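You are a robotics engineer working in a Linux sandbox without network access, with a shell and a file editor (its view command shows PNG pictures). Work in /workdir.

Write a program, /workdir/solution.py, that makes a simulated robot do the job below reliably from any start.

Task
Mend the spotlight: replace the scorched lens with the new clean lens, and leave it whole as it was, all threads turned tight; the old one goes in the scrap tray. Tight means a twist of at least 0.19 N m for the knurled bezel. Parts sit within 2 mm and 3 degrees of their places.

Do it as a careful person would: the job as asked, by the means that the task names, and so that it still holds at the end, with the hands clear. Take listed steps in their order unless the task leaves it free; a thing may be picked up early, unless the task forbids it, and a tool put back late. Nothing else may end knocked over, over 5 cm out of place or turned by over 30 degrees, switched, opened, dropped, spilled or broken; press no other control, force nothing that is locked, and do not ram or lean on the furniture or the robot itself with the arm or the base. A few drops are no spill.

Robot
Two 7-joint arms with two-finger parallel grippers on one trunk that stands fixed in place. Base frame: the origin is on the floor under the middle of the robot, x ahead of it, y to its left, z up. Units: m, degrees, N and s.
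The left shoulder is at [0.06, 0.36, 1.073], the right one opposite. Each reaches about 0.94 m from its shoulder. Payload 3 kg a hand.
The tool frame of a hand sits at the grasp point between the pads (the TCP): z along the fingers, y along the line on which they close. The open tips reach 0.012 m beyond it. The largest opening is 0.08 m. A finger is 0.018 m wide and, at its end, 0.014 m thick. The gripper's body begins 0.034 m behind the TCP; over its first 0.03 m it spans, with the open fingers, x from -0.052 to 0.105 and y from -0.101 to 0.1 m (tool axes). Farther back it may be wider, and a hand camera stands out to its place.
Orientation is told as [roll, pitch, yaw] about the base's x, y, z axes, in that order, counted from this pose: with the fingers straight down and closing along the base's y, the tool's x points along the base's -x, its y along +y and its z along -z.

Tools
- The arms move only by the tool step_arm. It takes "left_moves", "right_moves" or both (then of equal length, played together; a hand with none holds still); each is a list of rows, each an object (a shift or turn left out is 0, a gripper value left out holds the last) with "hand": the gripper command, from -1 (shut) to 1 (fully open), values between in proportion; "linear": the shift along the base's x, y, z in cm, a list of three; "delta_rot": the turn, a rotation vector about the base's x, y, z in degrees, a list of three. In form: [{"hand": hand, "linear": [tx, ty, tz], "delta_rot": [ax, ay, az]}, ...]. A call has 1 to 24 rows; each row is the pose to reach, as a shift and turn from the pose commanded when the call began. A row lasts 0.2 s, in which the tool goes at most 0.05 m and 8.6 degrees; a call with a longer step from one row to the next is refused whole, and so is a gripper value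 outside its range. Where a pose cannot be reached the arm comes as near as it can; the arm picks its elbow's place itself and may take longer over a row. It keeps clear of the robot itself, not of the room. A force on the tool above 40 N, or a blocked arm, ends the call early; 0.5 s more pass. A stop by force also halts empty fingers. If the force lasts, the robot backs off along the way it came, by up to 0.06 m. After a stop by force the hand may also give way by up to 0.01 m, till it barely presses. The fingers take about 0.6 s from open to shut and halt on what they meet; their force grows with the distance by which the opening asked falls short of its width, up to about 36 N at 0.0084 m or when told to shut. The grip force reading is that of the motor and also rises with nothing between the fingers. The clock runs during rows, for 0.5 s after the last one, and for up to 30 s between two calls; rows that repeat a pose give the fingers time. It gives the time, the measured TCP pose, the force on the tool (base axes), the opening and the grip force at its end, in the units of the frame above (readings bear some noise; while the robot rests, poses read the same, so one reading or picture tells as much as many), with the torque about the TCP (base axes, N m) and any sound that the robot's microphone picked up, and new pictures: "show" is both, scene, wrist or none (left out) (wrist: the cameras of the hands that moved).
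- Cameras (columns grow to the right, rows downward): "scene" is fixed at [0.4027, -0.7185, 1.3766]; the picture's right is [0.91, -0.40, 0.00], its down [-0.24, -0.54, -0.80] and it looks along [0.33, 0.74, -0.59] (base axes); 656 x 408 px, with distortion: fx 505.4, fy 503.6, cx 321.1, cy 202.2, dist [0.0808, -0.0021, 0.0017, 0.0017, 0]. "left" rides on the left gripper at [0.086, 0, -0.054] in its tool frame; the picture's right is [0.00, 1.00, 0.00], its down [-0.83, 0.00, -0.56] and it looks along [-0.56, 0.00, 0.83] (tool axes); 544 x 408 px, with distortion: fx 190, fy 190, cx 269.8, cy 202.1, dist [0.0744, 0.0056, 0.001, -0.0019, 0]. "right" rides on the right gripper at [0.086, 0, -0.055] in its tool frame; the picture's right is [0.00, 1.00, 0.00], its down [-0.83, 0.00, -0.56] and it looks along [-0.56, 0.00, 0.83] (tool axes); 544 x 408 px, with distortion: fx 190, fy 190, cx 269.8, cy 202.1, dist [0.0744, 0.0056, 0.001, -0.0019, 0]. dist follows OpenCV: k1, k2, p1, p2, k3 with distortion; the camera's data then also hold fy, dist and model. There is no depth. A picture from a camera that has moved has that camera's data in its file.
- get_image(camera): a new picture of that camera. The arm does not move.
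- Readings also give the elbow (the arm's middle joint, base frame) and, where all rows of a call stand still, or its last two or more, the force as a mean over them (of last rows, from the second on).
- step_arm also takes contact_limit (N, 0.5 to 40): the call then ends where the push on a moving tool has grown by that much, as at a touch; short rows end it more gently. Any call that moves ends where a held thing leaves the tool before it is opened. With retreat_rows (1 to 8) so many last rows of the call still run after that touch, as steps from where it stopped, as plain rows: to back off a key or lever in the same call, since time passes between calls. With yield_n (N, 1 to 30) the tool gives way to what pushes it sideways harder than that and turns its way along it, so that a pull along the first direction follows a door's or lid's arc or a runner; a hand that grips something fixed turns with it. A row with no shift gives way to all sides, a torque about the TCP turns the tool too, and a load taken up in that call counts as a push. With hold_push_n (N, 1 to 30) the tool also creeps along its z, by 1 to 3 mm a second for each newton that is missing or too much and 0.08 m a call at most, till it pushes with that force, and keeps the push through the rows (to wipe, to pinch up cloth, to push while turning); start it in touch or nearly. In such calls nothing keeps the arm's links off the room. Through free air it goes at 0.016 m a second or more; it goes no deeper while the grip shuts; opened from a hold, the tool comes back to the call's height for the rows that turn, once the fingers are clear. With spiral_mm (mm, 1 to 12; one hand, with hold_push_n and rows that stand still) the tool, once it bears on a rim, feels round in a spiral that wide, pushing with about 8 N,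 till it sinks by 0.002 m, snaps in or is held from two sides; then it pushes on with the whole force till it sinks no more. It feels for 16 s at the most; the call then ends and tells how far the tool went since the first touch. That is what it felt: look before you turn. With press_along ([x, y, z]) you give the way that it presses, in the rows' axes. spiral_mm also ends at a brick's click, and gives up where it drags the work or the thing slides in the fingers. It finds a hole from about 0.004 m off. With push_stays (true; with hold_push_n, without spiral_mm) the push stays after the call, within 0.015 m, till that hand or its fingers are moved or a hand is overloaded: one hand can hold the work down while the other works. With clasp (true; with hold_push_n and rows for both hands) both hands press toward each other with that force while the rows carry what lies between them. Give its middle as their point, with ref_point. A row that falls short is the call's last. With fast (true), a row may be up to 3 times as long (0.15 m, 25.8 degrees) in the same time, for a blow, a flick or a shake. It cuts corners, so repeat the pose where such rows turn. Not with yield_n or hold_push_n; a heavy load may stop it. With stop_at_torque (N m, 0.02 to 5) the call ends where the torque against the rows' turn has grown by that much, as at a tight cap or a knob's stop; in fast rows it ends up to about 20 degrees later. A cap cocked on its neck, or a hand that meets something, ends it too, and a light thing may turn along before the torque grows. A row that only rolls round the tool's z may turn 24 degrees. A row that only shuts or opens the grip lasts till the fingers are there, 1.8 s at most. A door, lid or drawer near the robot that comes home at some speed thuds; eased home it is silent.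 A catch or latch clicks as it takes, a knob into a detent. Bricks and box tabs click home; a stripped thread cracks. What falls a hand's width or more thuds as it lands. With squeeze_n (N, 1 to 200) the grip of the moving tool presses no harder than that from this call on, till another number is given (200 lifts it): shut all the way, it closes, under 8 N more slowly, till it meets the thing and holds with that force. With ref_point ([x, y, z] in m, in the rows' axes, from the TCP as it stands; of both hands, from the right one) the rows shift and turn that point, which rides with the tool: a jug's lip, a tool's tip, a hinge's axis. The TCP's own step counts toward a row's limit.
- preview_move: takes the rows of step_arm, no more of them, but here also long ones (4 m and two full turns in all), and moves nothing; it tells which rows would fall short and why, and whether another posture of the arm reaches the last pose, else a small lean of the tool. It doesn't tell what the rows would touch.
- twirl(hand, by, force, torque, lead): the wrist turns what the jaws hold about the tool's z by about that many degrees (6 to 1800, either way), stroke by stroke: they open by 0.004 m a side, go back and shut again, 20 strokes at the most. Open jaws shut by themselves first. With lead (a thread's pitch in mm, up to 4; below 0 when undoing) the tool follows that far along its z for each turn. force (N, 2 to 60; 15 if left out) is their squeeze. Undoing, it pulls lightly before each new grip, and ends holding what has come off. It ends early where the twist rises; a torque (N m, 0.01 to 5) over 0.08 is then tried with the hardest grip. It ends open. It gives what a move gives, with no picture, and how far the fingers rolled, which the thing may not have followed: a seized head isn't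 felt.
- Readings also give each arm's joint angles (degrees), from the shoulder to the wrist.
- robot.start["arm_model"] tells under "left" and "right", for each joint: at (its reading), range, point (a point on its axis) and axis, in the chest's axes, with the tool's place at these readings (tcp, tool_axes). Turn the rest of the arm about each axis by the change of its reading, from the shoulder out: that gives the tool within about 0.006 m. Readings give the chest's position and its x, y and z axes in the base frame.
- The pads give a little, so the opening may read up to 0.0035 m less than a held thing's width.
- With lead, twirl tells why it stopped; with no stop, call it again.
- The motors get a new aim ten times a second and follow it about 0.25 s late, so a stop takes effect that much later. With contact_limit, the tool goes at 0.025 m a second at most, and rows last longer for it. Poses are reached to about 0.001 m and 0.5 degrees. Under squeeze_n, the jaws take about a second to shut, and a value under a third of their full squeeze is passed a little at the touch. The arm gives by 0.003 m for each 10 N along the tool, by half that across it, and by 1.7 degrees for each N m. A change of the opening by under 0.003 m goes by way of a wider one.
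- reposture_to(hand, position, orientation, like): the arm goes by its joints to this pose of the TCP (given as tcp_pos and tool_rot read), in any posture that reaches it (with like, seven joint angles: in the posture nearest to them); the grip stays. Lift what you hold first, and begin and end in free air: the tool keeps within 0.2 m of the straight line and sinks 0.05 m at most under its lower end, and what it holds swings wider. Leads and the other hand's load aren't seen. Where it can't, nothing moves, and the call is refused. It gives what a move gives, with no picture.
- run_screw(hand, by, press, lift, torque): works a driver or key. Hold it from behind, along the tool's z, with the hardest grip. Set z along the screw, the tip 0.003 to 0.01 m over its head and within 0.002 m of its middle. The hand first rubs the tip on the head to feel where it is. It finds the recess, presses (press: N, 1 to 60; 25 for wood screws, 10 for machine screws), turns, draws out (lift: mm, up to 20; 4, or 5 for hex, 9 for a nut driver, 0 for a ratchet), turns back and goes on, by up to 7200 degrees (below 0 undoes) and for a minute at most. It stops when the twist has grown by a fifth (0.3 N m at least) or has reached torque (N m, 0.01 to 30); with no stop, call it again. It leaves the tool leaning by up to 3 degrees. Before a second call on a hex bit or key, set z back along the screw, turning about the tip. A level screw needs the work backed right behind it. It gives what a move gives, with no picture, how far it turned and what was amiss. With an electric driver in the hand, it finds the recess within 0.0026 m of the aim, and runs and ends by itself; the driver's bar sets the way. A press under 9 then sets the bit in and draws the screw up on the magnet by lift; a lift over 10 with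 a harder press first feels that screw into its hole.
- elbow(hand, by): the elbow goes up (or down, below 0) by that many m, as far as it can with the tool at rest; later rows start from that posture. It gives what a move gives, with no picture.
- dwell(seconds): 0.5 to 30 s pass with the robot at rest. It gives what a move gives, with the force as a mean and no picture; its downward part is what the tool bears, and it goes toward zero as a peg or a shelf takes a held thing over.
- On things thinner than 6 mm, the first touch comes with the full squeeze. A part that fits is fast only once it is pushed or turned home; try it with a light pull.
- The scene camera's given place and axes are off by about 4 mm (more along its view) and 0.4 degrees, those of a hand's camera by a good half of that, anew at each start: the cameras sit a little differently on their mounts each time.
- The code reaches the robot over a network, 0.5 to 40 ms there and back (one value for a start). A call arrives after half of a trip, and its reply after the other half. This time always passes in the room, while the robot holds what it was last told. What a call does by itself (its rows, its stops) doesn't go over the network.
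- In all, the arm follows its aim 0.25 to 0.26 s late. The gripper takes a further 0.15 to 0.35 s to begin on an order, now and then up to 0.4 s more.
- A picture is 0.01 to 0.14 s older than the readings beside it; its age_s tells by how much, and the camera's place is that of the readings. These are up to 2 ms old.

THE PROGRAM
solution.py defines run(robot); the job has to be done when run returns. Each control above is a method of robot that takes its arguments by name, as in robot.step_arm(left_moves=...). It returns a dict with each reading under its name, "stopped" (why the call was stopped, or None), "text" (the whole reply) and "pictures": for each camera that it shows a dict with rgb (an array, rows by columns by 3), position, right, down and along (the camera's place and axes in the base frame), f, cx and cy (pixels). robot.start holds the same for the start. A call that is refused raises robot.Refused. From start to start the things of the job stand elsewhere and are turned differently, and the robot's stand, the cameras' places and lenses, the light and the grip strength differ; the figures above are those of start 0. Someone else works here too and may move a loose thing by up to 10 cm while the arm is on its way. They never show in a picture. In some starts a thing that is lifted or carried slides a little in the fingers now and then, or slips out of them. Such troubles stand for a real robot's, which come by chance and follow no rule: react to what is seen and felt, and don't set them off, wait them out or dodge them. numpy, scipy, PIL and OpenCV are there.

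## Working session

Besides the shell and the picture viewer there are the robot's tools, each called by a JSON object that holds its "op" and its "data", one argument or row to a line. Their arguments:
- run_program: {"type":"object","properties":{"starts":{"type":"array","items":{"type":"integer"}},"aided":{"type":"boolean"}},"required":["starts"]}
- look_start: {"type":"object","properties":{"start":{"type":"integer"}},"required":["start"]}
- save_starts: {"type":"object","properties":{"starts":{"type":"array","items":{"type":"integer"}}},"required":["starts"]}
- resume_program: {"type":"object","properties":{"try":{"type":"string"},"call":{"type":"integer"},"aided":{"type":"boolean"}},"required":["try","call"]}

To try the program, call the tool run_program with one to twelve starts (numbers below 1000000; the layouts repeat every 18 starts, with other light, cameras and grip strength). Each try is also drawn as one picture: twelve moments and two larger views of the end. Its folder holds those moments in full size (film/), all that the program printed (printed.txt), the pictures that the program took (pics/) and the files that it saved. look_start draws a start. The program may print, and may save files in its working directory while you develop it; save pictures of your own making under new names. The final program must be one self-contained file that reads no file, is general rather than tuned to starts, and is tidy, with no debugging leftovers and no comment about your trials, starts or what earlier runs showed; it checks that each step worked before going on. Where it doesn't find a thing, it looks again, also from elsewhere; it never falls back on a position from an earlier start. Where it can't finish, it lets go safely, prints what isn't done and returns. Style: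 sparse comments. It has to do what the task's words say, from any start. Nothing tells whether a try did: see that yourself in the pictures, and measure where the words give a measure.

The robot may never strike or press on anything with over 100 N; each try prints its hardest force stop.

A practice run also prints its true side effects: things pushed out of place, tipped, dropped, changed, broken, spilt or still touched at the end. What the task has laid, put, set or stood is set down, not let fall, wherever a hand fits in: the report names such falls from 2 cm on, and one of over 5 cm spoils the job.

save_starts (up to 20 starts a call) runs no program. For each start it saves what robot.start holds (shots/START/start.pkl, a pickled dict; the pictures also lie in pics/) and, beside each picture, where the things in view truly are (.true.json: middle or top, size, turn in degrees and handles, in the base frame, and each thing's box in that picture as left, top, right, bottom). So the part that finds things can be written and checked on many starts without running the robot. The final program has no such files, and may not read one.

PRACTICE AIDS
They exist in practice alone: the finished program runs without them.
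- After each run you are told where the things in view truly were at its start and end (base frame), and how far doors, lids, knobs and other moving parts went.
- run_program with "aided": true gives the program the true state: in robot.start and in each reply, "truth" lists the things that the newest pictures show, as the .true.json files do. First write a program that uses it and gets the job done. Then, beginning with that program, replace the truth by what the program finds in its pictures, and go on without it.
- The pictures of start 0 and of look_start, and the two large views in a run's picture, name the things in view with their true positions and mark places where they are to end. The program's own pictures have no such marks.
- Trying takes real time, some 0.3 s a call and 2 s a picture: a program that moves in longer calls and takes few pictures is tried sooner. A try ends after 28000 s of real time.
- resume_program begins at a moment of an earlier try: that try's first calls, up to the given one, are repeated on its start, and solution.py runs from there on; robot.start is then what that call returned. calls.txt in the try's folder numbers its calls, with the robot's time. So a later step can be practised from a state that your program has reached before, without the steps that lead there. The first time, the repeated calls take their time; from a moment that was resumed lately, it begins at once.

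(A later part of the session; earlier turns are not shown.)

```bash
cd /workdir && cat src/d_hand.py src/e_bench.py; cat lg.sh; ls runs | tail -12
```

```text
class Hand:
    """One arm. p and e are the commanded TCP place and roll, pitch, yaw; the yaw is not wrapped."""

    def __init__(self, robot, side):
        self.robot, self.side, self.reply = robot, side, robot.start
        self.sign = 1 if side == "right" else -1
        self.shoulder = np.array(robot.start["chest position"]) + [0.06, -0.36 * self.sign, 0]
        self.hue, self.camera_error = None, np.zeros(6)
        self.load, self.hang, self.lean = None, 0.0, 0.0
        self.parked = False
        self.sync()

    def read(self, name):
        return np.array(self.reply[f"{self.side}_{name}"], float)

    def bearing(self, p):
        return float(np.degrees(np.arctan2(p[1] - self.shoulder[1], p[0] - self.shoulder[0])))

    def yaws(self, p):
        """The least and greatest yaw that the wrist allows at p, with some room to spare."""
        return sorted(self.bearing(p) + self.sign * np.array([-70, 170]))

    def stretch(self, p, e):
        z = frame(e)[:, 2]
        wrist = p - 0.207 * z - self.shoulder
        return np.linalg.norm(wrist - 0.088 * unit(wrist - z * (wrist @ z)))

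    def pulled_in(self, p, e, reach=REACH):
        while self.stretch(p, e) > reach:
            p = p - 0.003 * unit(at(p - self.shoulder, 0))
        return p

    def sync(self):
        self.p, self.e = self.read("tcp_pos"), self.read("tool_rot")
        rough = self.bearing(self.p) - self.sign * self.read("joint angles")[6]
        self.e[2] += 360 * np.round((rough - self.e[2]) / 360)

    def step(self, rows, **options):
        """Plays the rows and tells whether they ran to their end."""
        self.parked = False
        self.reply = self.robot.step_arm(**{f"{self.side}_moves": rows}, **options)
        stopped = self.reply["stopped"] or ""
        log(self, rows, options)  #DBG
        if stopped:
            self.sync()
        if self.load and ("left the tool" in stopped or self.read("gripper_width") < 0.008):
            part, self.load = self.load, None
            raise Slipped(part, self.read("tcp_pos"))
        return not stopped

    def rest(self, **options):
        return self.step([{"linear": [0, 0, 0]}] * 2, **options)

    def path(self, waypoints, stride, swing):
        path, (p, e) = [], (self.p, self.e)
        for q, a in waypoints:
            count = max(1, int(np.ceil(max(np.linalg.norm(q - p) / stride, np.linalg.norm(a - e) / swing))))
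            path += [(p + (q - p) * k / count, e + (a - e) * k / count) for k in range(1, count + 1)]
            p, e = q, a
        return path

    def follow(self, waypoints, stride=0.045, swing=8, **options):
        path = self.path(waypoints, stride, swing)
        while path:
            count = min(24, len(path))
            while abs(path[count - 1][1][2] - self.e[2]) > 170:
                count -= 1
            rows = [{"linear": list(100 * (q - self.p)),
                     "delta_rot": list(Rotation.from_matrix(frame(a) @ frame(self.e).T).as_rotvec(degrees=True))}
                    for q, a in path[:count]]
            (self.p, self.e), path = path[count - 1], path[count:]
            if not self.step(rows, **options):
                return False
            if np.linalg.norm(self.read("tcp_pos") - self.p) > 0.004:
                self.rest()
            if np.linalg.norm(self.read("tcp_pos") - self.p) > 0.006:
                self.sync()
                raise Hitch(f"the {self.side} arm fell short")
        return True

    def go(self, p=None, e=None, **options):
        p, e = self.p if p is None else p, self.e if e is None else e
        return self.follow([(np.array(p, float), np.array(e, float))], **options)

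    def move(self, p=None, e=None, **options):
        if not self.go(p, e, **options):
            raise Hitch(f"the {self.side} hand met something")

    def travel(self, waypoints, stride=0.04):
        """Goes through free air, bending its way toward the shoulder where a lean would take it out of reach."""
        if not self.follow([(self.pulled_in(q, a), a) for q, a in self.path(waypoints, stride, 7.9)]):
            raise Hitch(f"the {self.side} hand met something on its way")

    def roll(self, yaw, swing=22, **options):
        """Turns the upright hand about its own axis."""
        if np.abs(self.e[:2]).max() > 0.01:
            self.move(e=[0, 0, self.e[2]])
        try:
            return self.go(e=[0, 0, yaw], swing=swing, **options)
        except self.robot.Refused:
            self.sync()
            return self.go(e=[0, 0, yaw], **options)

    def settle(self, p):
        """Takes up the last millimetre that friction leaves."""
        self.move(p)
        for _ in range(3):
            miss = p - self.read("tcp_pos")
            if np.hypot(*miss[:2]) < 0.0006 and abs(miss[2]) < 0.001:
                break
            self.step([{"linear": list(65 * miss)}])

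    def lower(self, z):
        if not self.go(at(self.p, z), stride=0.005, contact_limit=4):
            raise Hitch(f"the {self.side} hand met something on its way down")

    def feel(self, z):
        """Goes down slowly, to z at most; the TCP's height at the touch, or None."""
        if self.go(at(self.p, z), stride=0.0015, contact_limit=3):
            return None
        return float(self.read("tcp_pos")[2])

    def open(self, width=0.08):
        self.load = None
        self.step([{"hand": float(np.clip(width / 0.04 - 1, -1, 1))}])

    def shut(self, part):
        self.step([{"hand": -1}], squeeze_n=SQUEEZE)
        if abs(self.read("gripper_width") - 2 * part.radius) > 0.004:
            self.open()
            raise Hitch(f"the fingers did not close on the {part.name}")

    def look(self):
        self.rest(show="wrist")
        picture = self.reply["pictures"][self.side]
        if self.hue is None:
            self.hue = wood_hue(picture["rgb"])
        view = View(picture, self.hue, self.read("tcp_pos"), frame(self.read("tool_rot")),
                    float(self.read("gripper_width")), self.load)
        view.correct(self.camera_error)
        keep(self)  #DBG
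        return view


class Bench:
    """What is known of the bench: its height, where the things are, and how tall the clutter on it is."""

    def __init__(self, z, spot):
        self.z, self.spot = z, spot
        self.parts, self.tray = {}, None
        self.fallen = set()
        self.clutter = np.full(GRID.shape[:2], 0.12, np.float32)

    def carve(self, view):
        """Where a line of sight ends on the bare bench or in the tray, nothing stands as high as that line."""
        if view.place[2] < self.z + 0.13:
            return
        mirror = view.hull(at(self.spot, self.z + SEAT) + drum(0.034, 0.024))
        bare = view.masks["bare"] * ~mirror
        bare, low = (cv2.erode(mask, np.ones((4, 4))) for mask in (bare, bare + view.masks["tray"]))
        for height in (0.0, 0.015, 0.03, 0.045, 0.06, 0.08, 0.1):
            pixels = view.project(np.dstack([GRID, np.full(GRID.shape[:2], self.z + height)]))
            free = sample(bare if height < TRAY[2] else low, pixels) > 0.9
            self.clutter[free] = np.minimum(self.clutter[free], height)

    def on_bench(self):
        """How far each cell lies behind the front edge."""
        wood = ndimage.binary_opening(self.clutter == 0, iterations=3)
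        edge = ndimage.median_filter(np.where(wood.any(0), wood.argmax(0), 0), 121)
        return GRID[..., 0] - GRID[edge, 0, 0]

    def heights(self, without=None):
        heights = np.where(self.on_bench() > 0.01, self.clutter, 0)
        from_spot = np.linalg.norm(GRID - self.spot, axis=-1)
        heights[from_spot < 0.068] = 0.004
        if self.tray:
            beyond = self.tray.beyond(GRID)
            heights[beyond < 0.008] = 0
            heights[beyond < 0] = TRAY[2]
            heights[beyond < -0.004] = TRAY_FLOOR
        for part, pose in self.parts.items():
            off = np.linalg.norm(GRID - pose.centre[:2], axis=-1)
            if part is without:
                near = (off < part.radius + 0.01) & (self.tray.beyond(GRID) > 0 if self.tray else True)
                heights[near] = 0
            else:
                heights[off < part.radius] = pose.centre[2] - self.z + depth(part, tilt(pose.axis))
        lifted_off = without in self.parts and self.on_spotlight(self.parts[without].centre)
        heights[from_spot < 0.035] = RIM if lifted_off else TOP
        return heights

    def ground(self, p):
        """The height of what a part at p lies on."""
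        if self.tray and self.tray.beyond(np.asarray(p)) < -0.01:
            return self.z + TRAY_FLOOR
        return self.z

    def on_spotlight(self, p):
        return apart(p, self.spot) < 0.03

    def locate(self, views, part, hint=None):
        """A part that lies flat on the bench or in the tray; at the hint, less evidence will do."""
        scores = np.mean([likeness(view, part, self.z + part.foot) for view in views], 0)
        shape = part._replace(inner=0) if part in self.fallen else part
        best, found = 1.5, None
        for p, alike in peaks(scores, 0.3, 4) + ([] if hint is None else [(hint, scores[cell(hint)])]):
            pose = fit(views, shape, at(p, self.ground(p) + part.foot), UP, level(9))
            off = apart(pose.centre, self.spot if hint is None else hint)
            score = alike + 2 * pose.score + 0.8 * (off < 0.012) - 2 * max(0.0, off - 0.25)
            say('      cand', part.name, p, round(alike, 2), round(pose.score, 2), round(score, 2))  #DBG
            if score > best and not self.on_spotlight(p):
                best, found = score, pose
        return found

    def leads(self, view, part, hint):
        """Places where a fallen part may have come to rest, the likeliest first."""
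        found = []
        for floor in (self.z, self.z + RIM):
            for p, alike in peaks(blob(view, part, floor + 0.7 * part.radius) * (self.on_bench() > 0), 0.3, 5):
                if self.on_spotlight(p) == (floor > self.z) and p[0] < self.spot[0] + 0.2:
                    pose = fit_fallen([view], part, p, floor)
                    found.append(pose._replace(score=alike + 2 * pose.score - 0.7 * apart(p, hint)))
        say('      leads', part.name, [(f.centre, round(f.score, 2)) for f in found])  #DBG
        return [pose for pose in sorted(found, key=lambda pose: -pose.score) if pose.score > 1.2]

    def inspect(self, views, part, p):
        """How a fallen part lies near p, from views all round it; None if it is not there."""
        aloft = self.on_spotlight(p)
        centre, axis, score = fit_fallen(views, part, p, self.z + RIM if aloft else self.ground(p))
        alike = np.mean([blob(view, part, centre[2])[cell(centre)] for view in views])
        say('      inspect', part.name, centre, round(tilt(axis)), round(score, 2), round(alike, 2))  #DBG
        if score < 0.3 or alike < 0.2:
            return None
        flat = fit(views, part._replace(inner=0), at(centre, self.ground(centre) + part.foot), UP, level(6))
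        if flat.score > 0.78 * score and abs(axis[2]) > 0.7 and not aloft:
            return flat
        axis = UP if abs(axis[2]) > 0.93 else axis * np.copysign(1, axis[2])
        lowest = self.z + RIM + TIPS + 0.0015 - part.grip if aloft else self.ground(centre) + depth(part, tilt(axis))
        return Pose(at(centre, max(centre[2] - 0.004, lowest)), axis, score)


def widen(heights, margin):
    size = 2 * int(round(margin / CELL)) + 1
    return cv2.dilate(heights, cv2.getStructuringElement(cv2.MORPH_ELLIPSE, (size, size)))


def least_height(heights, p, points):
    """How high over the bench the TCP must be at p for these points round it to clear the heights."""
    return float((heights[cell(points + p)] - points[:, 2]).max())
#!/bin/bash
# compact log: lg.sh run
grep -v "cand\|truth\|calibrated\|spotlight \[\|== find" runs/$1/log.txt | sed -E 's/array\(//g; s/np\.str_//g; s/ +/ /g; s/(aside.*\]) \[[-0-9, ]+\]$/\1/; s/Part\(name=([^,]*),[^)]*\)/\1/' | cut -c1-${2:-150}
026_start67
026_start68
026_start69
027_start72
027_start73
027_start74
027_start75
027_start76
027_start77
027_start78
027_start79
027_start80
```

```bash
cd /workdir && sed -n 1,290p src/f_job.py
```

```text
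Plan = namedtuple("Plan", "cost hand p e")


class Job:
    def __init__(self, robot):
        self.hands = [Hand(robot, "left"), Hand(robot, "right")]
        self.arm = self.bench = None
        self.last_seen, self.failed_plans = {}, []
        self.to_undo = THREAD

    # Looking

    def look(self, hand):
        bench, view = self.bench, hand.look()
        bench.carve(view)
        if not bench.tray or tray_moved(view, bench.tray, bench.z):
            self.last_seen["tray"] = bench.tray.centre if bench.tray else self.last_seen.get("tray", bench.spot)
            bench.tray = find_tray([view], bench.z)
            say('      tray', bench.tray)  #DBG
        return view

    def note(self, part, pose):
        if pose:
            self.bench.parts[part], self.last_seen[part] = pose, pose.centre
        else:
            self.bench.parts.pop(part, None)
        return pose

    def spot_part(self, view, part):
        return self.note(part, self.bench.locate([view], part, self.last_seen.get(part)))

    def views_round(self, hint):
        """Pictures of a place from above, then from other sides and with the other hand."""
        hands = [hand for hand in self.hands if hand.load] or self.hands
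        for hand in sorted(hands, key=lambda hand: apart(hand.shoulder, hint) + 0.15 * hand.parked):
            for shift, turn, height in ((0, 0, 0.19), (0, 85, 0.19), (0, 170, 0.22), (0.1, -50, 0.28), (0.1, 50, 0.28)):
                p = at(hint, self.bench.z + (TRANSIT if hand.load else height)) - shift * unit(at(hint - hand.shoulder, 0))
                p[0] = min(p[0], self.bench.spot[0] + 0.03)
                p = hand.pulled_in(p, [0, 0, 0], REACH - 0.03)
                self.use(hand)
                self.rise(hand)
                hand.travel([(p, np.array([0, 0, hand.bearing(p) + hand.sign * turn]))])
                yield self.look(hand)

    def search(self, part):
        """Looks round for the part; if it may have fallen, each lead is looked at from three sides."""
        bench, followed = self.bench, []
        hint = self.last_seen.get(part, at(bench.spot, 0))
        for view in self.views_round(hint):
            pose = bench.locate([view], part, hint)
            if part in bench.fallen:
                leads, pose = [pose] if pose else [], None
                for lead in leads + bench.leads(view, part, hint)[:2]:
                    if not pose and all(apart(lead.centre, p) > 0.02 for p in followed):
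                        followed.append(lead.centre)
                        pose = bench.inspect(list(itertools.islice(self.views_round(lead.centre), 3)), part, lead.centre)
            if self.note(part, pose):
                return pose
        bench.fallen.add(part)
        raise Hitch(f"the {part.name} is not to be seen")

    def tray(self):
        hint = at(self.last_seen.get("tray", self.bench.spot), 0)
        if not self.bench.tray and not any(self.bench.tray for _ in self.views_round(hint)):
            raise Hitch("the scrap tray is not to be seen")
        return self.bench.tray

    # Moving about

    def rise(self, hand):
        if hand.p[2] < self.bench.z + TRANSIT - 0.002:
            hand.move(at(hand.p, self.bench.z + TRANSIT), stride=0.025)

    def park(self, hand):
        if not hand.parked:
            if self.bench:
                self.rise(hand)
            hand.travel([(hand.shoulder * [1, 1.25, 1] + [0.36, 0, -0.02], np.zeros(3))])
            hand.parked = True

    def use(self, hand):
        for other in self.hands:
            if other is not hand:
                self.park(other)

    def hover(self, hand, p, e):
        self.use(hand)
        self.rise(hand)
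        hand.travel([(at(p, self.bench.z + TRANSIT), np.array(e, float))])

    def carry(self, hand, p, e):
        """Takes the load to above p, no higher than the things on the way call for."""
        bench, part = self.bench, hand.load
        heights = widen(bench.heights(), 0.012)
        count = int(max(apart(p, hand.p) / 0.012, np.linalg.norm(e - hand.e) / 6)) + 2
        places, turns = np.linspace(hand.p, p, count), np.linspace(hand.e, e, count)
        body, load = hand_points(2 * part.radius), drum(part.radius, 0) - UP * hand.hang
        need = [least_height(heights, hand.pulled_in(q, a), np.vstack([body @ frame(a).T, load]))
                for q, a in zip(places, turns)]
        need = np.minimum(ndimage.maximum_filter1d(need, 3) + 0.025, TRANSIT) + bench.z
        need[-1] = max(need[-1], p[2] + 0.025)
        need = np.minimum(np.maximum.accumulate(need), np.maximum.accumulate(need[::-1])[::-1])
        corners = np.flatnonzero(np.r_[1, np.abs(np.diff(need, 2)) > 1e-4, 1])
        hand.travel([(at(places[k], need[k]), turns[k]) for k in corners], stride=0.03)

    def plan(self, hands, p, opening, leans, without=None, level_lean=0, heading=None, sweep=()):
        """The hand and orientation that reach p with most room and least lean; None if p is out of reach."""
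        heights = self.bench.heights(without)
        tight, roomy = widen(heights, 0.004), widen(heights + 0.01 * (heights > 0.01), 0.02)
        points, plans = hand_points(opening), []
        for hand, lean in itertools.product(hands, leans):
            q, (low, high) = p + UP * 0.003 * (lean != 0), hand.yaws(p)
            for yaw in np.linspace(low, high, 25) if heading is None else np.arange(low + (heading - low) % 180, high, 180):
                e, *others = [np.array([0, pitch, yaw]) for pitch in (lean, *sweep)]
                if max(hand.stretch(q, a) for a in (e, *others)) > REACH:
                    continue
                round_tcp = np.vstack([points @ frame(a).T for a in (e, *others)])
                clash, crowd = (max(0, least_height(h, q, round_tcp) + self.bench.z - q[2]) for h in (tight, roomy))
                cost = (CLASH * (clash > 0.001) + 3000 * clash + 200 * crowd + 0.02 * abs(yaw - hand.e[2])
                        + 20 * (lean != level_lean) + 0.7 * abs(lean - level_lean) + 35 * (hand is not hands[0]))
                # Fingers that point along the forearm leave the arm's posture unsteady.
                cost += 150 * max(0, max(frame(a)[:, 2] @ unit(at(q - hand.shoulder, 0)) for a in (e, *others)) - 0.5)
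                cost += 60 * sum(old.hand is hand and apart(old.p, q) < 0.02 and np.abs(old.e - e).max() < 25
                                 for old in self.failed_plans)
                plans.append(Plan(cost, hand, q, e))
        return min(plans, key=lambda plan: plan.cost, default=None)

    def descend(self, plan, z):
        try:
            plan.hand.lower(z)
        except Slipped:
            raise
        except Hitch:
            self.failed_plans.append(plan)
            raise

    # Picking up and setting down

    def take(self, hand, part, hang):
        self.note(part, None)
        self.last_seen[part] = hand.p.copy()
        hand.shut(part)
        hand.load, hand.hang, hand.lean = part, hang, round(hand.e[1])

    def close_in(self, plan, part):
        """Lowers the hand round a part, looking twice in case it was moved; the closer view, or None if it was."""
        hand = plan.hand
        for height in (0.045, 0.0):
            view = self.look(hand)
            seen = self.spot_part(view, part)
            if not seen or apart(seen.centre, plan.p) > 0.008:
                return None
            hand.settle(at(seen.centre, hand.p[2]))
            self.descend(plan, plan.p[2] + height)
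        hand.settle(at(seen.centre, plan.p[2]))
        return view

    def pick(self, part, hands):
        """Grips the part wherever it lies; one that has fallen is first laid flat and face up."""
        bench = self.bench
        for _ in range(8):
            pose = bench.parts.get(part) or self.search(part)
            degrees = tilt(pose.axis)
            heading = np.degrees(np.arctan2(pose.axis[1], pose.axis[0])) if degrees else None
            grip = pose.centre + UP * (0.004 if degrees > 45 else part.grip)
            for opening in 2 * part.radius + np.array([0.022, 0.008]):
                plan = self.plan(hands, grip, opening, LEANS, without=part, heading=heading)
                if plan and plan.cost < CLASH:
                    break
            say('   plan', part.name, round(degrees), plan and (round(plan.cost), plan.hand.side, plan.p, plan.e))  #DBG
            if not plan:
                self.note(part, None)
                raise Hitch(f"the {part.name} is out of reach")
            hand, view = plan.hand, None
            self.hover(hand, plan.p, plan.e)
            hand.open(opening)
            if pose.centre[2] > bench.ground(pose.centre) + part.foot + 0.001:
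                hand.settle(at(plan.p, hand.p[2]))
                self.descend(plan, plan.p[2])
                hand.settle(plan.p)
            elif not (view := self.close_in(plan, part)):
                continue
            centre = bench.parts[part].centre
            self.take(hand, part, plan.p[2] - centre[2] + depth(part, degrees))
            if part not in bench.fallen or (part is OLD and view):
                return hand
            tilts = (90,) if degrees > 66 else ()
            if view and not hand.lean:
                if face_up(view, part, centre):
                    bench.fallen.remove(part)
                    return hand
                tilts = (180, 90)
            say('   right it', part.name, tilts)  #DBG
            self.lay_aside(hand, hands[0], tilts)
            self.note(part, None)
        raise Hitch(f"the {part.name} cannot be picked up")

    def holder(self, part):
        return next((hand for hand in self.hands if hand.load is part), None)

    def touch_down(self, plan):
        """Lowers the load onto the place; a touch higher than a slide in the fingers explains is an obstacle."""
        hand, highest = plan.hand, plan.p[2] + plan.hand.load.height - 0.003
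        self.descend(plan, min(hand.p[2], highest + 0.003))
        z = hand.feel(self.bench.z + 0.005)
        if z is None or z > highest:
            self.failed_plans.append(plan)
            raise Hitch(f"the {hand.load.name} did not come down where it should")

    def release(self, hand, play):
        part = hand.load
        self.last_seen[part] = hand.p.copy()
        hand.open(2 * part.radius + play)
        hand.move(hand.p + UP * 0.06, stride=0.02)
        return self.spot_part(self.look(hand), part)

    def turn_over(self, hand, tilts):
        """Turns the load about the line between the pads, a quarter turn from each of the tilts.

        Before each quarter turn it rests on the bench with the fingers loosely round it, so it cannot roll away.
        """
        part, yaw, place = hand.load, hand.e[2], at(hand.p, self.bench.z)
        ahead = -frame([0, 0, yaw])[:, 0]
        for start in tilts:
            grip = UP * 0.004 - ahead * 0.004 if start == 90 else UP * (part.grip + 0.002)
            hand.open(2 * part.radius + 0.01)
            hand.move(place + UP * depth(part, start) + grip, [0, SWEEP[0], yaw], stride=0.005, swing=4, contact_limit=6)
            self.take(hand, part, hand.p[2] - place[2])
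            lifted = place + UP * (np.hypot(part.radius, part.foot) + 0.005)
            turns = np.linspace([0, SWEEP[0], yaw], [0, SWEEP[1], yaw], 12)
            if not hand.follow([(lifted + frame(e) @ frame(turns[0]).T @ grip, e) for e in turns], contact_limit=6):
                raise Hitch(f"the {part.name} met something as it was turned over")
            if hand.feel(self.bench.z + 0.005) is None:
                raise Hitch(f"the {part.name} did not come down where it should")
            place += ahead * 0.005

    def lay_aside(self, hand, taker, tilts=()):
        """Sets the load down on a free piece of bench where the taker can grip it upright."""
        bench, part = self.bench, hand.load
        self.use(hand)
        for _ in range(3):
            room = ndimage.distance_transform_edt(bench.heights() < 0.01) * CELL
            room = np.minimum(room, bench.on_bench())
            from_spot = np.linalg.norm(GRID - bench.spot, axis=-1)
            merit = np.minimum(room, 0.075) - 0.15 * np.abs(from_spot - 0.12) - (room < part.radius + 0.012)
            merit -= 0.25 * np.maximum(0, bench.spot[0] - 0.04 - GRID[..., 0])
            for one, limit in ((taker, 0.78), (hand, 0.78 + 0.003 * abs(hand.lean))):
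                merit -= np.linalg.norm(GRID - one.shoulder[:2], axis=-1) > limit
            options = []
            while merit.max() > -0.1 and len(options) < (30 if tilts else 8):
                p = GRID[np.unravel_index(merit.argmax(), merit.shape)]
                down = self.plan([hand], at(p, bench.z + hand.hang), 2 * part.radius + 0.016, [hand.lean],
                                 level_lean=hand.lean, sweep=SWEEP if tilts else ())
                up = self.plan([taker], at(p, bench.z + part.foot + part.grip), 0.08, [0])
                if down and up:
                    options.append((down.cost + up.cost - 600 * merit.max(), len(options), down))
                merit -= np.linalg.norm(GRID - p, axis=-1) < 0.025
            if not options:
                raise Hitch(f"there is no free place for the {part.name}")
            plan = min(options)[2]
            say('   aside', part.name, round(plan.cost), plan.p, plan.e, [round(o[0]) for o in options])  #DBG
            self.carry(hand, plan.p, plan.e)
            view = self.look(hand)
            below = at(plan.p, bench.z + 0.005) + drum(part.radius + 0.01, 0)
            if max(sample(view.masks[key], view.project(below)).mean() for key in ("tray", NEW)) < 0.1:
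                self.touch_down(plan)
                self.turn_over(hand, tilts)
                return self.release(hand, 0.016)
            self.failed_plans.append(plan)
        raise Hitch(f"there is no free place for the {part.name}")

    def seat(self, part):
        """Puts the part on the spotlight and lets go once it has sunk to its place."""
        bench, arm = self.bench, self.arm
        for _ in range(3):
            hand = self.holder(part) or self.pick(part, self.hands)
            if hand is arm and hand.lean == 0:
                break
            self.lay_aside(hand, arm)
        else:
            raise Hitch(f"the {part.name} cannot be gripped upright")
        self.use(arm)
        low, high = arm.yaws(bench.spot)
        seated = at(bench.spot, bench.z + SEAT + part.foot)
        self.carry(arm, seated + UP * part.grip, np.array([0, 0, np.clip(arm.e[2], low, high)]))

        view = self.look(arm)
        pose = in_hand(view, part)
```

```bash
cd /workdir && sed -n 291,560p src/f_job.py; cat src/z_dbg.py
```

```text
        slide = pose.centre - view.tcp - view.axes[:, 2] * part.grip
        ray = unit(pose.centre - view.place)
        slide -= ray * np.clip(slide @ ray, -0.003, 0.003)
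        say('   in hand', part.name, 1000 * view.axes.T @ slide, round(tilt(pose.axis), 1), round(pose.score, 2))  #DBG
        if tilt(pose.axis) > 6 or abs(slide[2]) > 0.005 or np.linalg.norm(slide) > 0.008:
            self.lay_aside(arm, arm)
            raise Hitch(f"the {part.name} has slid in the fingers")

        aim = seated + UP * part.grip - slide
        clear = 0.012 if part is NEW else 0.024
        arm.settle(at(aim, arm.p[2]))
        arm.lower(aim[2] + clear)
        arm.settle(aim + UP * clear)
        home = max(aim[2], bench.z + RIM + TIPS if part is NEW else 0) + 0.0025
        z = arm.feel(aim[2] - 0.006)
        for width in (4, 7):
            if z is not None and z > home:
                arm.step([{"linear": [0, 0, 0]}] * 3, hold_push_n=8, spiral_mm=width)
                arm.sync()
                z = arm.p[2]
        say('   seat', part.name, z and round(1000 * (z - aim[2]), 1), 1000 * (arm.p - aim))  #DBG
        if z is None or z > home:
            self.lay_aside(arm, arm)
            raise Hitch(f"the {part.name} does not go onto its seat")
        arm.open(2 * part.radius + 0.022)
        self.note(part, Pose(seated, UP, 0))

    def gauge(self, opening):
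        """The height of what stands on the spotlight, felt with the fingertips."""
        bench, arm = self.bench, self.arm
        arm.move(at(arm.p, bench.z + TOP + TIPS + 0.012))
        arm.open(opening)
        arm.settle(at(bench.spot, bench.z + TOP + TIPS + 0.012))
        z = arm.feel(bench.z + TOP + TIPS - 0.012)
        arm.move(at(bench.spot, bench.z + TOP + 0.028))
        arm.open()
        if z is None:
            raise Hitch("nothing is felt on top of the spotlight")
        return z - TIPS

    # The thread

    def grip_bezel(self, yaw, left_to_turn):
        bench, arm = self.bench, self.arm
        grip = at(bench.spot, bench.z + TOP - BEZEL.foot + BEZEL.grip + PITCH * np.clip(left_to_turn, 0, THREAD) / 360)
        arm.open()
        arm.roll(yaw)
        if arm.p[2] > grip[2] + 0.005:
            arm.settle(at(grip, arm.p[2]))
            arm.lower(grip[2])
        arm.settle(grip)
        arm.shut(BEZEL)

    def unscrew(self):
        """Undoes the bezel stroke by stroke until a light pull lifts it."""
        arm = self.arm
        low, high = arm.yaws(self.bench.spot)
        if apart(arm.p, self.bench.spot) > 0.005:
            self.hover(arm, self.bench.spot, [0, 0, low])
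        for _ in range(THREAD // STROKE + 4):
            self.grip_bezel(low, THREAD - self.to_undo)
            arm.roll(high, swing=10 if self.to_undo >= THREAD else 22, stop_at_torque=1.2)
            self.to_undo -= arm.e[2] - low
            if self.to_undo <= 0:
                arm.load, arm.hang, arm.lean = BEZEL, BEZEL.foot + BEZEL.grip, 0
                if arm.go(arm.p + UP * 0.008, stride=0.002, contact_limit=6):
                    return
                arm.load = None
        raise Hitch("the bezel does not come off its thread")

    def screw_on(self):
        """Turns the bezel until the twist is well over the least asked; the angle turned, or None if it stays loose."""
        arm = self.arm
        low, high = arm.yaws(self.bench.spot)
        turned = 0
        while turned < THREAD + 2 * STROKE:
            self.grip_bezel(high, THREAD - turned)
            brisk = np.clip(THREAD - 120 - turned, 0, STROKE)
            free = brisk < 10 or arm.roll(high - brisk, swing=22 if turned else 12, stop_at_torque=0.3)
            if free and arm.e[2] > low + 1:
                free = arm.roll(low, swing=6, stop_at_torque=0.15)
            # A stop lets the wrist spring back, so the last of the twist is put on in small steps.
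            for _ in range(0 if free else 18):
                arm.roll(arm.e[2] - 2)
                if arm.read("moment")[2] > TWIST:
                    arm.rest()
                    if arm.read("moment")[2] > TWIST - 0.06:
                        turned += high - arm.e[2]
                        arm.open()
                        return turned
            turned += max(high - arm.e[2], 30)
        arm.open()
        return None

    # The steps

    def survey(self):
        views = []
        for ahead, aside, up in ((0.58, 0.19, -0.04), (0.5, 0.17, 0.04), (0.62, 0.25, 0.04), (0.42, 0.22, 0.0)):
            for hand in sorted(self.hands, key=lambda hand: -abs(hand.p[1])):
                hand.go([hand.shoulder[0] + ahead, -aside * hand.sign, hand.shoulder[2] + up], [0, 0, 0])
            views += [hand.look() for hand in self.hands]
            centre = find_spotlight(views[-2:])
            if centre is not None:
                break
        else:
            raise Hitch("the spotlight is not to be seen")
        say('   spotlight', centre)  #DBG
        self.bench = bench = Bench(centre[2] + BEZEL.foot - TOP, centre[:2])
        self.hands.sort(key=lambda hand: apart(hand.shoulder, centre))
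        self.arm = arm = self.hands[0]

        self.use(arm)
        low, high = arm.yaws(centre)
        arm.move(at(centre, bench.z + TOP + 0.08), [0, 0, arm.bearing(centre)])
        close = [arm.look()]
        arm.roll(high)
        arm.lower(bench.z + TOP + 0.03)
        for yaw in np.linspace(high, low, 4):
            arm.roll(yaw)
            close.append(arm.look())
        bench.spot = calibrate(close, centre)[1][:2]
        bench.z = self.gauge(0.044) - TOP
        arm.camera_error, centre = calibrate(close, at(bench.spot, bench.z + TOP - BEZEL.foot))
        bench.spot = centre[:2]
        say('   calibrated', bench.z, bench.spot, 1000 * arm.camera_error)  #DBG

        for view in views + close:
            bench.carve(view)
        bench.tray = find_tray(views[-2:], bench.z)
        for some in (views[-2:], *([view] for view in views + close)):
            if self.note(NEW, bench.locate(some, NEW)):
                break
        self.note(OLD, Pose(at(bench.spot, bench.z + SEAT + OLD.foot), UP, 0))
        self.tray()
        if NEW not in bench.parts:
            self.search(NEW)

    def remove_bezel(self):
        if BEZEL not in self.last_seen and not self.holder(BEZEL):
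            self.unscrew()
        self.lay_aside(self.holder(BEZEL) or self.pick(BEZEL, self.hands), self.arm)

    def plan_tray(self, hand, tray):
        plans = []
        for shift in (0, 0.014):
            p = at(tray.centre, self.bench.z + TRAY_FLOOR + hand.hang) - shift * unit(at(tray.centre - hand.shoulder[:2], 0))
            leans = {lean for lean in LEANS if abs(lean - hand.lean) <= 30} | {hand.lean}
            plans.append(self.plan([hand], p, 2 * OLD.radius + 0.008, sorted(leans), level_lean=hand.lean))
        plans = [plan._replace(cost=plan.cost + 3 * k) for k, plan in enumerate(plans) if plan]
        return min(plans, key=lambda plan: plan.cost, default=None)

    def in_tray(self, pose):
        return self.tray().beyond(pose.centre) < -0.018

    def scrap_old_lens(self):
        if not self.holder(OLD) and self.in_tray(self.bench.parts.get(OLD) or self.search(OLD)):
            return
        hand = self.holder(OLD) or self.pick(OLD, self.hands)
        for _ in range(4):
            tray = self.tray()
            plan = self.plan_tray(hand, tray)
            say('   plan tray', plan and (round(plan.cost), plan.hand.side, plan.p, plan.e))  #DBG
            if not plan:
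                other = self.hands[hand is self.arm]
                self.lay_aside(hand, other)
                hand = self.pick(OLD, [other])
                continue
            self.carry(hand, plan.p, plan.e)
            self.look(hand)
            if self.bench.tray is tray:
                self.touch_down(plan)
                if not self.in_tray(self.release(hand, 0.008) or self.search(OLD)):
                    raise Hitch("the scorched lens is not in the tray")
                return
        raise Hitch("the scrap tray is not where it was seen")

    def fit_clean_lens(self):
        bench = self.bench
        self.seat(NEW)
        shoulder = self.gauge(0.036) - bench.z
        pose = fit([self.look(self.arm)], NEW, bench.parts[NEW].centre, UP, level(6))
        say('   lens', round(shoulder, 4), 1000 * (pose.centre[:2] - bench.spot), round(pose.score, 2))  #DBG
        if abs(shoulder - (SEAT + NEW.foot + NEW.height / 2)) > 0.0022 or apart(pose.centre, bench.spot) > 0.003:
            bench.fallen.add(NEW)
            raise Hitch("the clean lens does not lie flat in its seat")

    def fit_bezel(self):
        if self.to_undo > 0:
            self.unscrew()
        self.seat(BEZEL)
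        self.to_undo = THREAD
        turned = self.screw_on()
        proud = self.gauge(0.044) - self.bench.z - TOP
        say('   screwed', turned, round(1000 * proud, 2))  #DBG
        if turned is None or proud > 0.0013:
            self.to_undo = THREAD - 360 * proud / PITCH + 180
            raise Hitch("the bezel is not down and tight")

    def check_tray(self):
        self.note(OLD, None)
        self.scrap_old_lens()

    def attempt(self, step):
        patience = 15
        while True:
            try:
                return step()
            except Slipped as slip:
                say('HITCH', step.__name__, 'slip', slip.args[0].name, slip.args[1])  #DBG
                part, place = slip.args
                self.note(part, None)
                self.last_seen[part] = place
                self.bench.fallen.add(part)
                for hand in self.hands:
                    if not hand.parked:
                        hand.open()
                patience, reason = patience - 1, f"the {part.name} keeps slipping from the fingers"
            except Hitch as hitch:
                say('HITCH', step.__name__, repr(hitch))  #DBG
                patience, reason = patience - 3, str(hitch)
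            if patience < 0:
                raise Hitch(reason)

    def withdraw(self):
        for hand in self.hands:
            if hand.load:
                try:
                    self.lay_aside(hand, hand)
                except Hitch:
                    hand.feel(self.bench.z + hand.hang - 0.005)
        for hand in sorted(self.hands, key=lambda hand: hand.parked):
            if not hand.parked:
                hand.open(min(0.08, hand.read("gripper_width") + 0.012))
            self.park(hand)


def run(robot):
    job = Job(robot)
    steps = [("find the spotlight, the clean lens and the tray", job.survey),
             ("take the bezel off", job.remove_bezel),
             ("put the scorched lens in the scrap tray", job.scrap_old_lens),
             ("put the clean lens in", job.fit_clean_lens),
             ("screw the bezel on tight", job.fit_bezel),
             ("see that the scorched lens is still in the tray", job.check_tray)]
    try:
        while steps:
            say('==', steps[0][0])  #DBG
            job.attempt(steps[0][1])
            steps.pop(0)
        print("Done: the clean lens is in, the bezel is tight and the scorched lens is in the tray.")
    except (Hitch, robot.Refused) as reason:
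        print(f"Stopped: {reason}. Not done: {'; '.join(name for name, _ in steps)}.")
    try:
        job.attempt(job.withdraw)
    except (Hitch, robot.Refused) as reason:
        print(f"The hands are not clear: {reason}.")


import pickle, time
np.set_printoptions(suppress=True, linewidth=220, precision=4)
LOG = open('log.txt', 'w'); CALLS = open('moves.txt', 'w'); DATA = []; NOW = [0, 0]
def say(*a):
    print(f'[{NOW[1]} {NOW[0]}]', *a, file=LOG); LOG.flush(); print(*a, file=CALLS)
def log(h, rows, options):
    r = h.reply; NOW[0] = r['t']; NOW[1] += 1
    extra = [l[:130] for l in r['text'].split('\n') if not l.startswith(('left', 'right', 'chest', 't:', 'picture', 'new pic'))]
    print(NOW[1], h.side[0], r['t'], len(rows), rows[-1].get('hand', ''), options or '', h.read('tcp_pos'), h.read('tool_rot'), 'F', h.read('contact_force'), 'Mz', h.read('moment')[2], 'w', h.read('gripper_width'), extra or '', file=CALLS); CALLS.flush()
    if any('heard' in l for l in extra): say('HEARD', extra)
def keep(h):
    d = dict(h.reply['pictures'][h.side]); d['rgb'] = cv2.imencode('.png', d['rgb'])[1]
    DATA.append(dict(tag=NOW[1], cam=h.side, pic=d, truth=h.reply.get('truth'), tcp=h.read('tcp_pos'), rot=h.read('tool_rot'), w=h.read('gripper_width'), load=h.load and h.load.name, err=h.camera_error, hue=h.hue))
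    pickle.dump(DATA, open('data.pkl', 'wb'))
    if h.reply.get('truth'): say('      truth', [(t['name'][:5], t['centre'], t['tilt']) for t in h.reply['truth'] if t['name'] in ('knurled bezel', 'scorched lens', 'clean lens', 'scrap tray')])
```

```bash
cd /workdir && for s in 72 73 74 75 76 77 78 79 80; do echo "--- $s"; ./lg.sh 027_start$s 130 | grep -v "^\[[0-9 .]*\] ==" ; done | head -150
```

```text
--- 72
[82 111.7] aside bezel 1 [ 0.7975 -0.225 0.7565] [ 0. 0. 140.3807]
[89 123.9] plan scorched lens 0 (2, 'right', [ 0.7645, -0.1099, 0.8377]), [ 0. , 0. , 139.5512]))
[99 135.3] plan tray (4, 'right', [ 0.66 , -0.2525, 0.7637]), [ 0. , 0. , 140.167]))
[106 147.5] plan clean lens 0 (42, 'right', [ 0.7829, -0.0011, 0.7627]), [ 0. , -12. , 46.4093]))
[120 168.4] aside clean lens 1 [ 0.6875 -0.0175 0.7657] [ 0. -12. -1.3665]
[127 181.3] plan clean lens 0 (0, 'right', [ 0.6875, -0.0172, 0.7597]), [ 0. , 0. , -11.3479]))
[145 203.4] in hand clean lens [-0.1381 0.0058 -0.1813] 1 0.48
[150 215.7] seat clean lens -0.9 [ 1.1694 0.4052 -0.9187]
[160 227.5] lens 0.0939 [1.072 0.7394] 0.57
[160 227.5] plan bezel 0 (3, 'right', [ 0.7996, -0.2186, 0.7565]), [ 0. , 0. , 130.8334]))
[174 249.9] in hand bezel [ 0.2413 -0.0258 0.3488] 0 0.57
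[184 268.8] seat bezel -0.2 [-0.8888 1.86 -0.2479]
[243 344.6] screwed 1082.2512006592174 -0.2
--- 73
[71 97.5] aside bezel 2 [0.7425 0.0175 0.7562] [ 0. 0. 78.9476]
[78 111.4] plan scorched lens 0 (2, 'right', [ 0.8152, -0.1103, 0.8374]), [ 0. , 0. , 78.2949]))
[91 124.6] plan tray (5, 'right', [ 0.7225, -0.2125, 0.7634]), [ 0. , 0. , 82.5517]))
[98 135.6] plan clean lens 0 (1, 'right', [ 0.7002, -0.0408, 0.7594]), [ 0. , 0. , 16.5017]))
[117 159.9] in hand clean lens [0.2581 0. 0.3287] 0 0.49
[122 166.7] seat clean lens -1.1 [-0.3996 0.3592 -1.1287]
[133 179.6] lens 0.0941 [0.5499 1.1681] 0.55
[133 179.6] plan bezel 0 (1, 'right', [0.7486, 0.0157, 0.7562]), [ 0. , 0. , 68.6175]))
[148 199.8] in hand bezel [0.2829 0.0003 0.4035] 0 0.56
[155 212.2] seat bezel -0.7 [ 0.144 1.0671 -0.7025]
[214 286.5] screwed 1083.6949152964437 0.2
--- 74
[70 100.8] aside bezel 15 [0.725 0.2025 0.7563] [ 0. 0. -63.3284]
[77 116.8] plan scorched lens 0 (2, 'left', [0.7646, 0.0901, 0.8375]), [ 0. , 0. , -60.9658]))
[90 130.0] plan tray (5, 'left', [0.64 , 0.0775, 0.7635]), [ 0. , 0. , -35.9771]))
[97 141.6] plan clean lens 0 (1, 'left', [ 0.6971, -0.0575, 0.7595]), [ 0. , 0. , -73.2459]))
[115 165.4] in hand clean lens [0.3222 0.0234 0.3862] 2 0.5
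[124 182.6] seat clean lens -0.7 [-0.3485 -0.183 -0.6873]
[135 194.9] lens 0.0941 [-0.5177 -0.3325] 0.56
[135 194.9] plan bezel 0 (13, 'left', [0.7234, 0.2025, 0.7563]), [ 0. , 0. , -63.3562]))
[153 216.8] in hand bezel [ 0.0441 -0.0014 0.0594] 0 0.53
[158 224.7] seat bezel -0.1 [ 0.202 0.2423 -0.0594]
[219 304.6] screwed 1083.434150898406 0.0
--- 75
[67 100.2] aside bezel 2 [ 0.8 -0.125 0.7562] [ 0. 0. 137.6159]
[74 112.9] plan scorched lens 0 (2, 'right', [ 0.7648, -0.0102, 0.8374]), [ 0. , 0. , 136.3951]))
[85 126.2] plan tray (13, 'right', [ 0.6725, -0.17 , 0.7634]), [ 0. , 0. , 177.2315]))
[92 139.2] plan clean lens 0 (47, 'right', [0.6685, 0.1388, 0.7624]), [ 0. , -22. , 89.3373]))
[108 162.4] aside clean lens 1 [ 0.6575 -0.0425 0.7654] [ 0. -22. 37.9813]
[115 175.6] plan clean lens 0 (0, 'right', [ 0.6571, -0.042 , 0.7594]), [ 0. , 0. , 28.0364]))
[130 197.2] in hand clean lens [0.2492 0.0045 0.3206] 0 0.5
[138 206.2] seat clean lens -0.8 [-0.0205 -0.3528 -0.8224]
[146 217.5] lens 0.0942 [-0.2048 0.2852] 0.56
[146 217.5] plan bezel 0 (1, 'right', [ 0.7999, -0.1248, 0.7562]), [ 0. , 0. , -32.3661]))
[163 239.8] in hand bezel [ 0.107 -0. 0.1561] 0 0.53
[167 247.1] seat bezel -0.1 [ 0.1087 0.417 -0.0553]
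[227 331.5] screwed 1083.0951481737084 0.3
--- 76
[61 91.6] aside bezel 0 [0.68 0.07 0.7561] [ 0. 0. 174.735]
[68 103.9] plan scorched lens 0 (2, 'right', [ 0.7649, -0.0103, 0.8373]), [ 0. , 0. , 176.3744]))
[75 112.8] plan tray (5, 'right', [ 0.6925, -0.18 , 0.7633]), [ 0. , 0. , 185.8712]))
[82 125.0] plan clean lens 0 (288, 'left', [0.8756, 0.0802, 0.7623]), [ 0. , 38. , -158.9472]))
[101 154.0] aside clean lens 0 [ 0.665 -0.055 0.7653] [ 0. 38. -154.4655]
[108 167.5] plan clean lens 0 (0, 'right', [ 0.6646, -0.0524, 0.7593]), [ 0. , 0. , 16.9528]))
[128 199.0] in hand clean lens [ 0.3067 -0.0051 0.375 ] 1 0.51
[133 205.7] seat clean lens -0.4 [ 0.2187 0.7375 -0.3739]
[141 215.6] lens 0.0942 [0.7599 0.8971] 0.54
[141 215.6] plan bezel 0 (0, 'right', [0.6799, 0.0699, 0.7561]), [ 0. , 0. , -5.2643]))
[156 236.9] in hand bezel [ 0.2061 -0.0012 0.2811] 0 0.51
[162 245.6] seat bezel -0.3 [ 0.0075 0.45 -0.2818]
[218 324.4] screwed 1083.5744288102865 0.2
--- 77
[64 94.9] aside bezel 1 [0.7525 0.2025 0.7562] [ 0. 0. 57.1947]
[71 109.0] plan scorched lens 0 (2, 'left', [0.7656, 0.0899, 0.8374]), [ 0. , 0. , 49.0584]))
[80 119.4] plan tray (5, 'left', [0.6325, 0.095 , 0.7634]), [ 0. , 0. , 45.1697]))
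[87 130.7] plan clean lens 0 (53, 'left', [ 0.8173, -0.0348, 0.7624]), [ 0. , -22. , -37.5278]))
[100 149.1] aside clean lens 1 [ 0.7225 -0.0225 0.7654] [ 0. -22. 20.0061]
[107 162.2] plan clean lens 0 (3, 'left', [ 0.7231, -0.0234, 0.7594]), [ 0. , 0. , 29.9693]))
[122 183.1] in hand clean lens [ 0.2163 -0.0644 0.2809] 2 0.48
[126 189.3] seat clean lens -0.5 [ 0.1156 0.1763 -0.4802]
[135 200.5] lens 0.0942 [-0.1176 -0.2646] 0.57
[135 200.5] plan bezel 0 (1, 'left', [0.7544, 0.2032, 0.7562]), [ 0. , 0. , 57.2823]))
[150 220.3] in hand bezel [ 0.1346 -0.0073 0.1958] 0 0.58
[156 237.7] seat bezel -1.0 [-0.6095 0.2327 -0.9957]
[213 313.8] screwed 1085.4584387556956 0.1
--- 78
[69 98.9] aside bezel 0 [ 0.6525 -0.0775 0.7562] [ 0. 0. 175.4877]
[76 111.5] plan scorched lens 0 (2, 'right', [ 0.7651, -0.0101, 0.8374]), [ 0. , 0. , 176.3893]))
[85 122.2] plan tray (5, 'right', [0.6725, 0.0575, 0.7634]), [ 0. , 0. , 184.2753]))
[92 133.7] plan clean lens 0 (2, 'right', [ 0.7361, -0.1317, 0.7594]), [ 0. , 0. , 98.6528]))
[96 139.8] tray None
[100 146.2] tray None
[106 155.8] tray None
[106 155.8] in hand clean lens [0.0769 0.0119 0.0963] 1 0.48
[113 165.3] seat clean lens -0.4 [-0.4506 0.646 -0.396 ]
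[124 177.9] tray None
[124 177.9] lens 0.094 [-1.0353 1.1176] 0.49
[124 177.9] plan bezel 0 (1, 'right', [ 0.6531, -0.0769, 0.7562]), [ 0. , 0. , 75.5168]))
[128 182.3] tray Tray(centre=[0.67 , 0.0575]), turn=np.float64(2.792526803190927))
[144 202.4] in hand bezel [0.6613 0.0046 0.9021] 0 0.58
[154 214.2] seat bezel -0.0 [-0.1226 -0.0147 -0.0021]
[212 294.4] screwed 1081.3893018689485 0.1
--- 79
[75 100.6] aside bezel 3 [0.7025 0.19 0.7563] [ 0. 0. -54.8015]
[82 114.3] plan scorched lens 0 (2, 'left', [0.7653, 0.0902, 0.8375]), [ 0. , 0. , -50.9163]))
[93 127.2] plan tray (4, 'left', [ 0.7075, -0.0575, 0.7635]), [ 0. , 0. , -52.7969]))
[100 139.1] plan clean lens 0 (7, 'left', [0.6628, 0.054 , 0.7595]), [ 0. , 0. , 13.1074]))
[108 151.1] plan clean lens 0 (6, 'left', [0.6427, 0.1291, 0.7595]), [ 0. , 0. , -31.5925]))
[124 172.7] in hand clean lens [0.7754 0.0064 0.9817] 1 0.53
[132 186.0] seat clean lens -0.2 [-1.1655 0.215 -0.1817]
[142 197.6] lens 0.0941 [-0.2151 0.0824] 0.57
[142 197.6] plan bezel 0 (0, 'left', [0.7037, 0.1906, 0.7563]), [ 0. , 0. , -34.7277]))
[160 220.7] in hand bezel [ 0.0602 -0.0019 0.0868] 1 0.53
[165 228.9] seat bezel 0.1 [-0.3611 -0.1676 0.1131]
[229 308.1] screwed 1083.3837427255603 0.0
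--- 80
[66 94.5] aside bezel 2 [ 0.79 -0.1275 0.7562] [ 0. 0. 137.6686]
[73 107.4] plan scorched lens 0 (2, 'right', [ 0.7651, -0.0101, 0.8374]), [ 0. , 0. , 136.3944]))
[81 117.1] plan tray (12, 'right', [ 0.6525, -0.1325, 0.7634]), [ 0. , 0. , 101.0083]))
[88 128.7] plan clean lens 0 (8, 'right', [0.7104, 0.0884, 0.7594]), [ 0. , 0. , 84.5868]))
[104 150.1] in hand clean lens [ 0.3643 -0.0029 0.4741] 1 0.52
[109 156.7] seat clean lens -0.1 [-0.2001 0.6733 -0.0728]
[118 167.5] lens 0.094 [0.2798 0.4328] 0.56
[118 167.5] plan bezel 0 (2, 'right', [ 0.7903, -0.128 , 0.7562]), [ 0. , 0. , 137.6289]))
[132 187.3] in hand bezel [ 0.2381 -0.0114 0.3531] 0 0.58
[137 195.3] seat bezel -0.6 [-0.3823 0.3862 -0.5527]
[200 275.8] screwed 1083.194362697767 0.2
```

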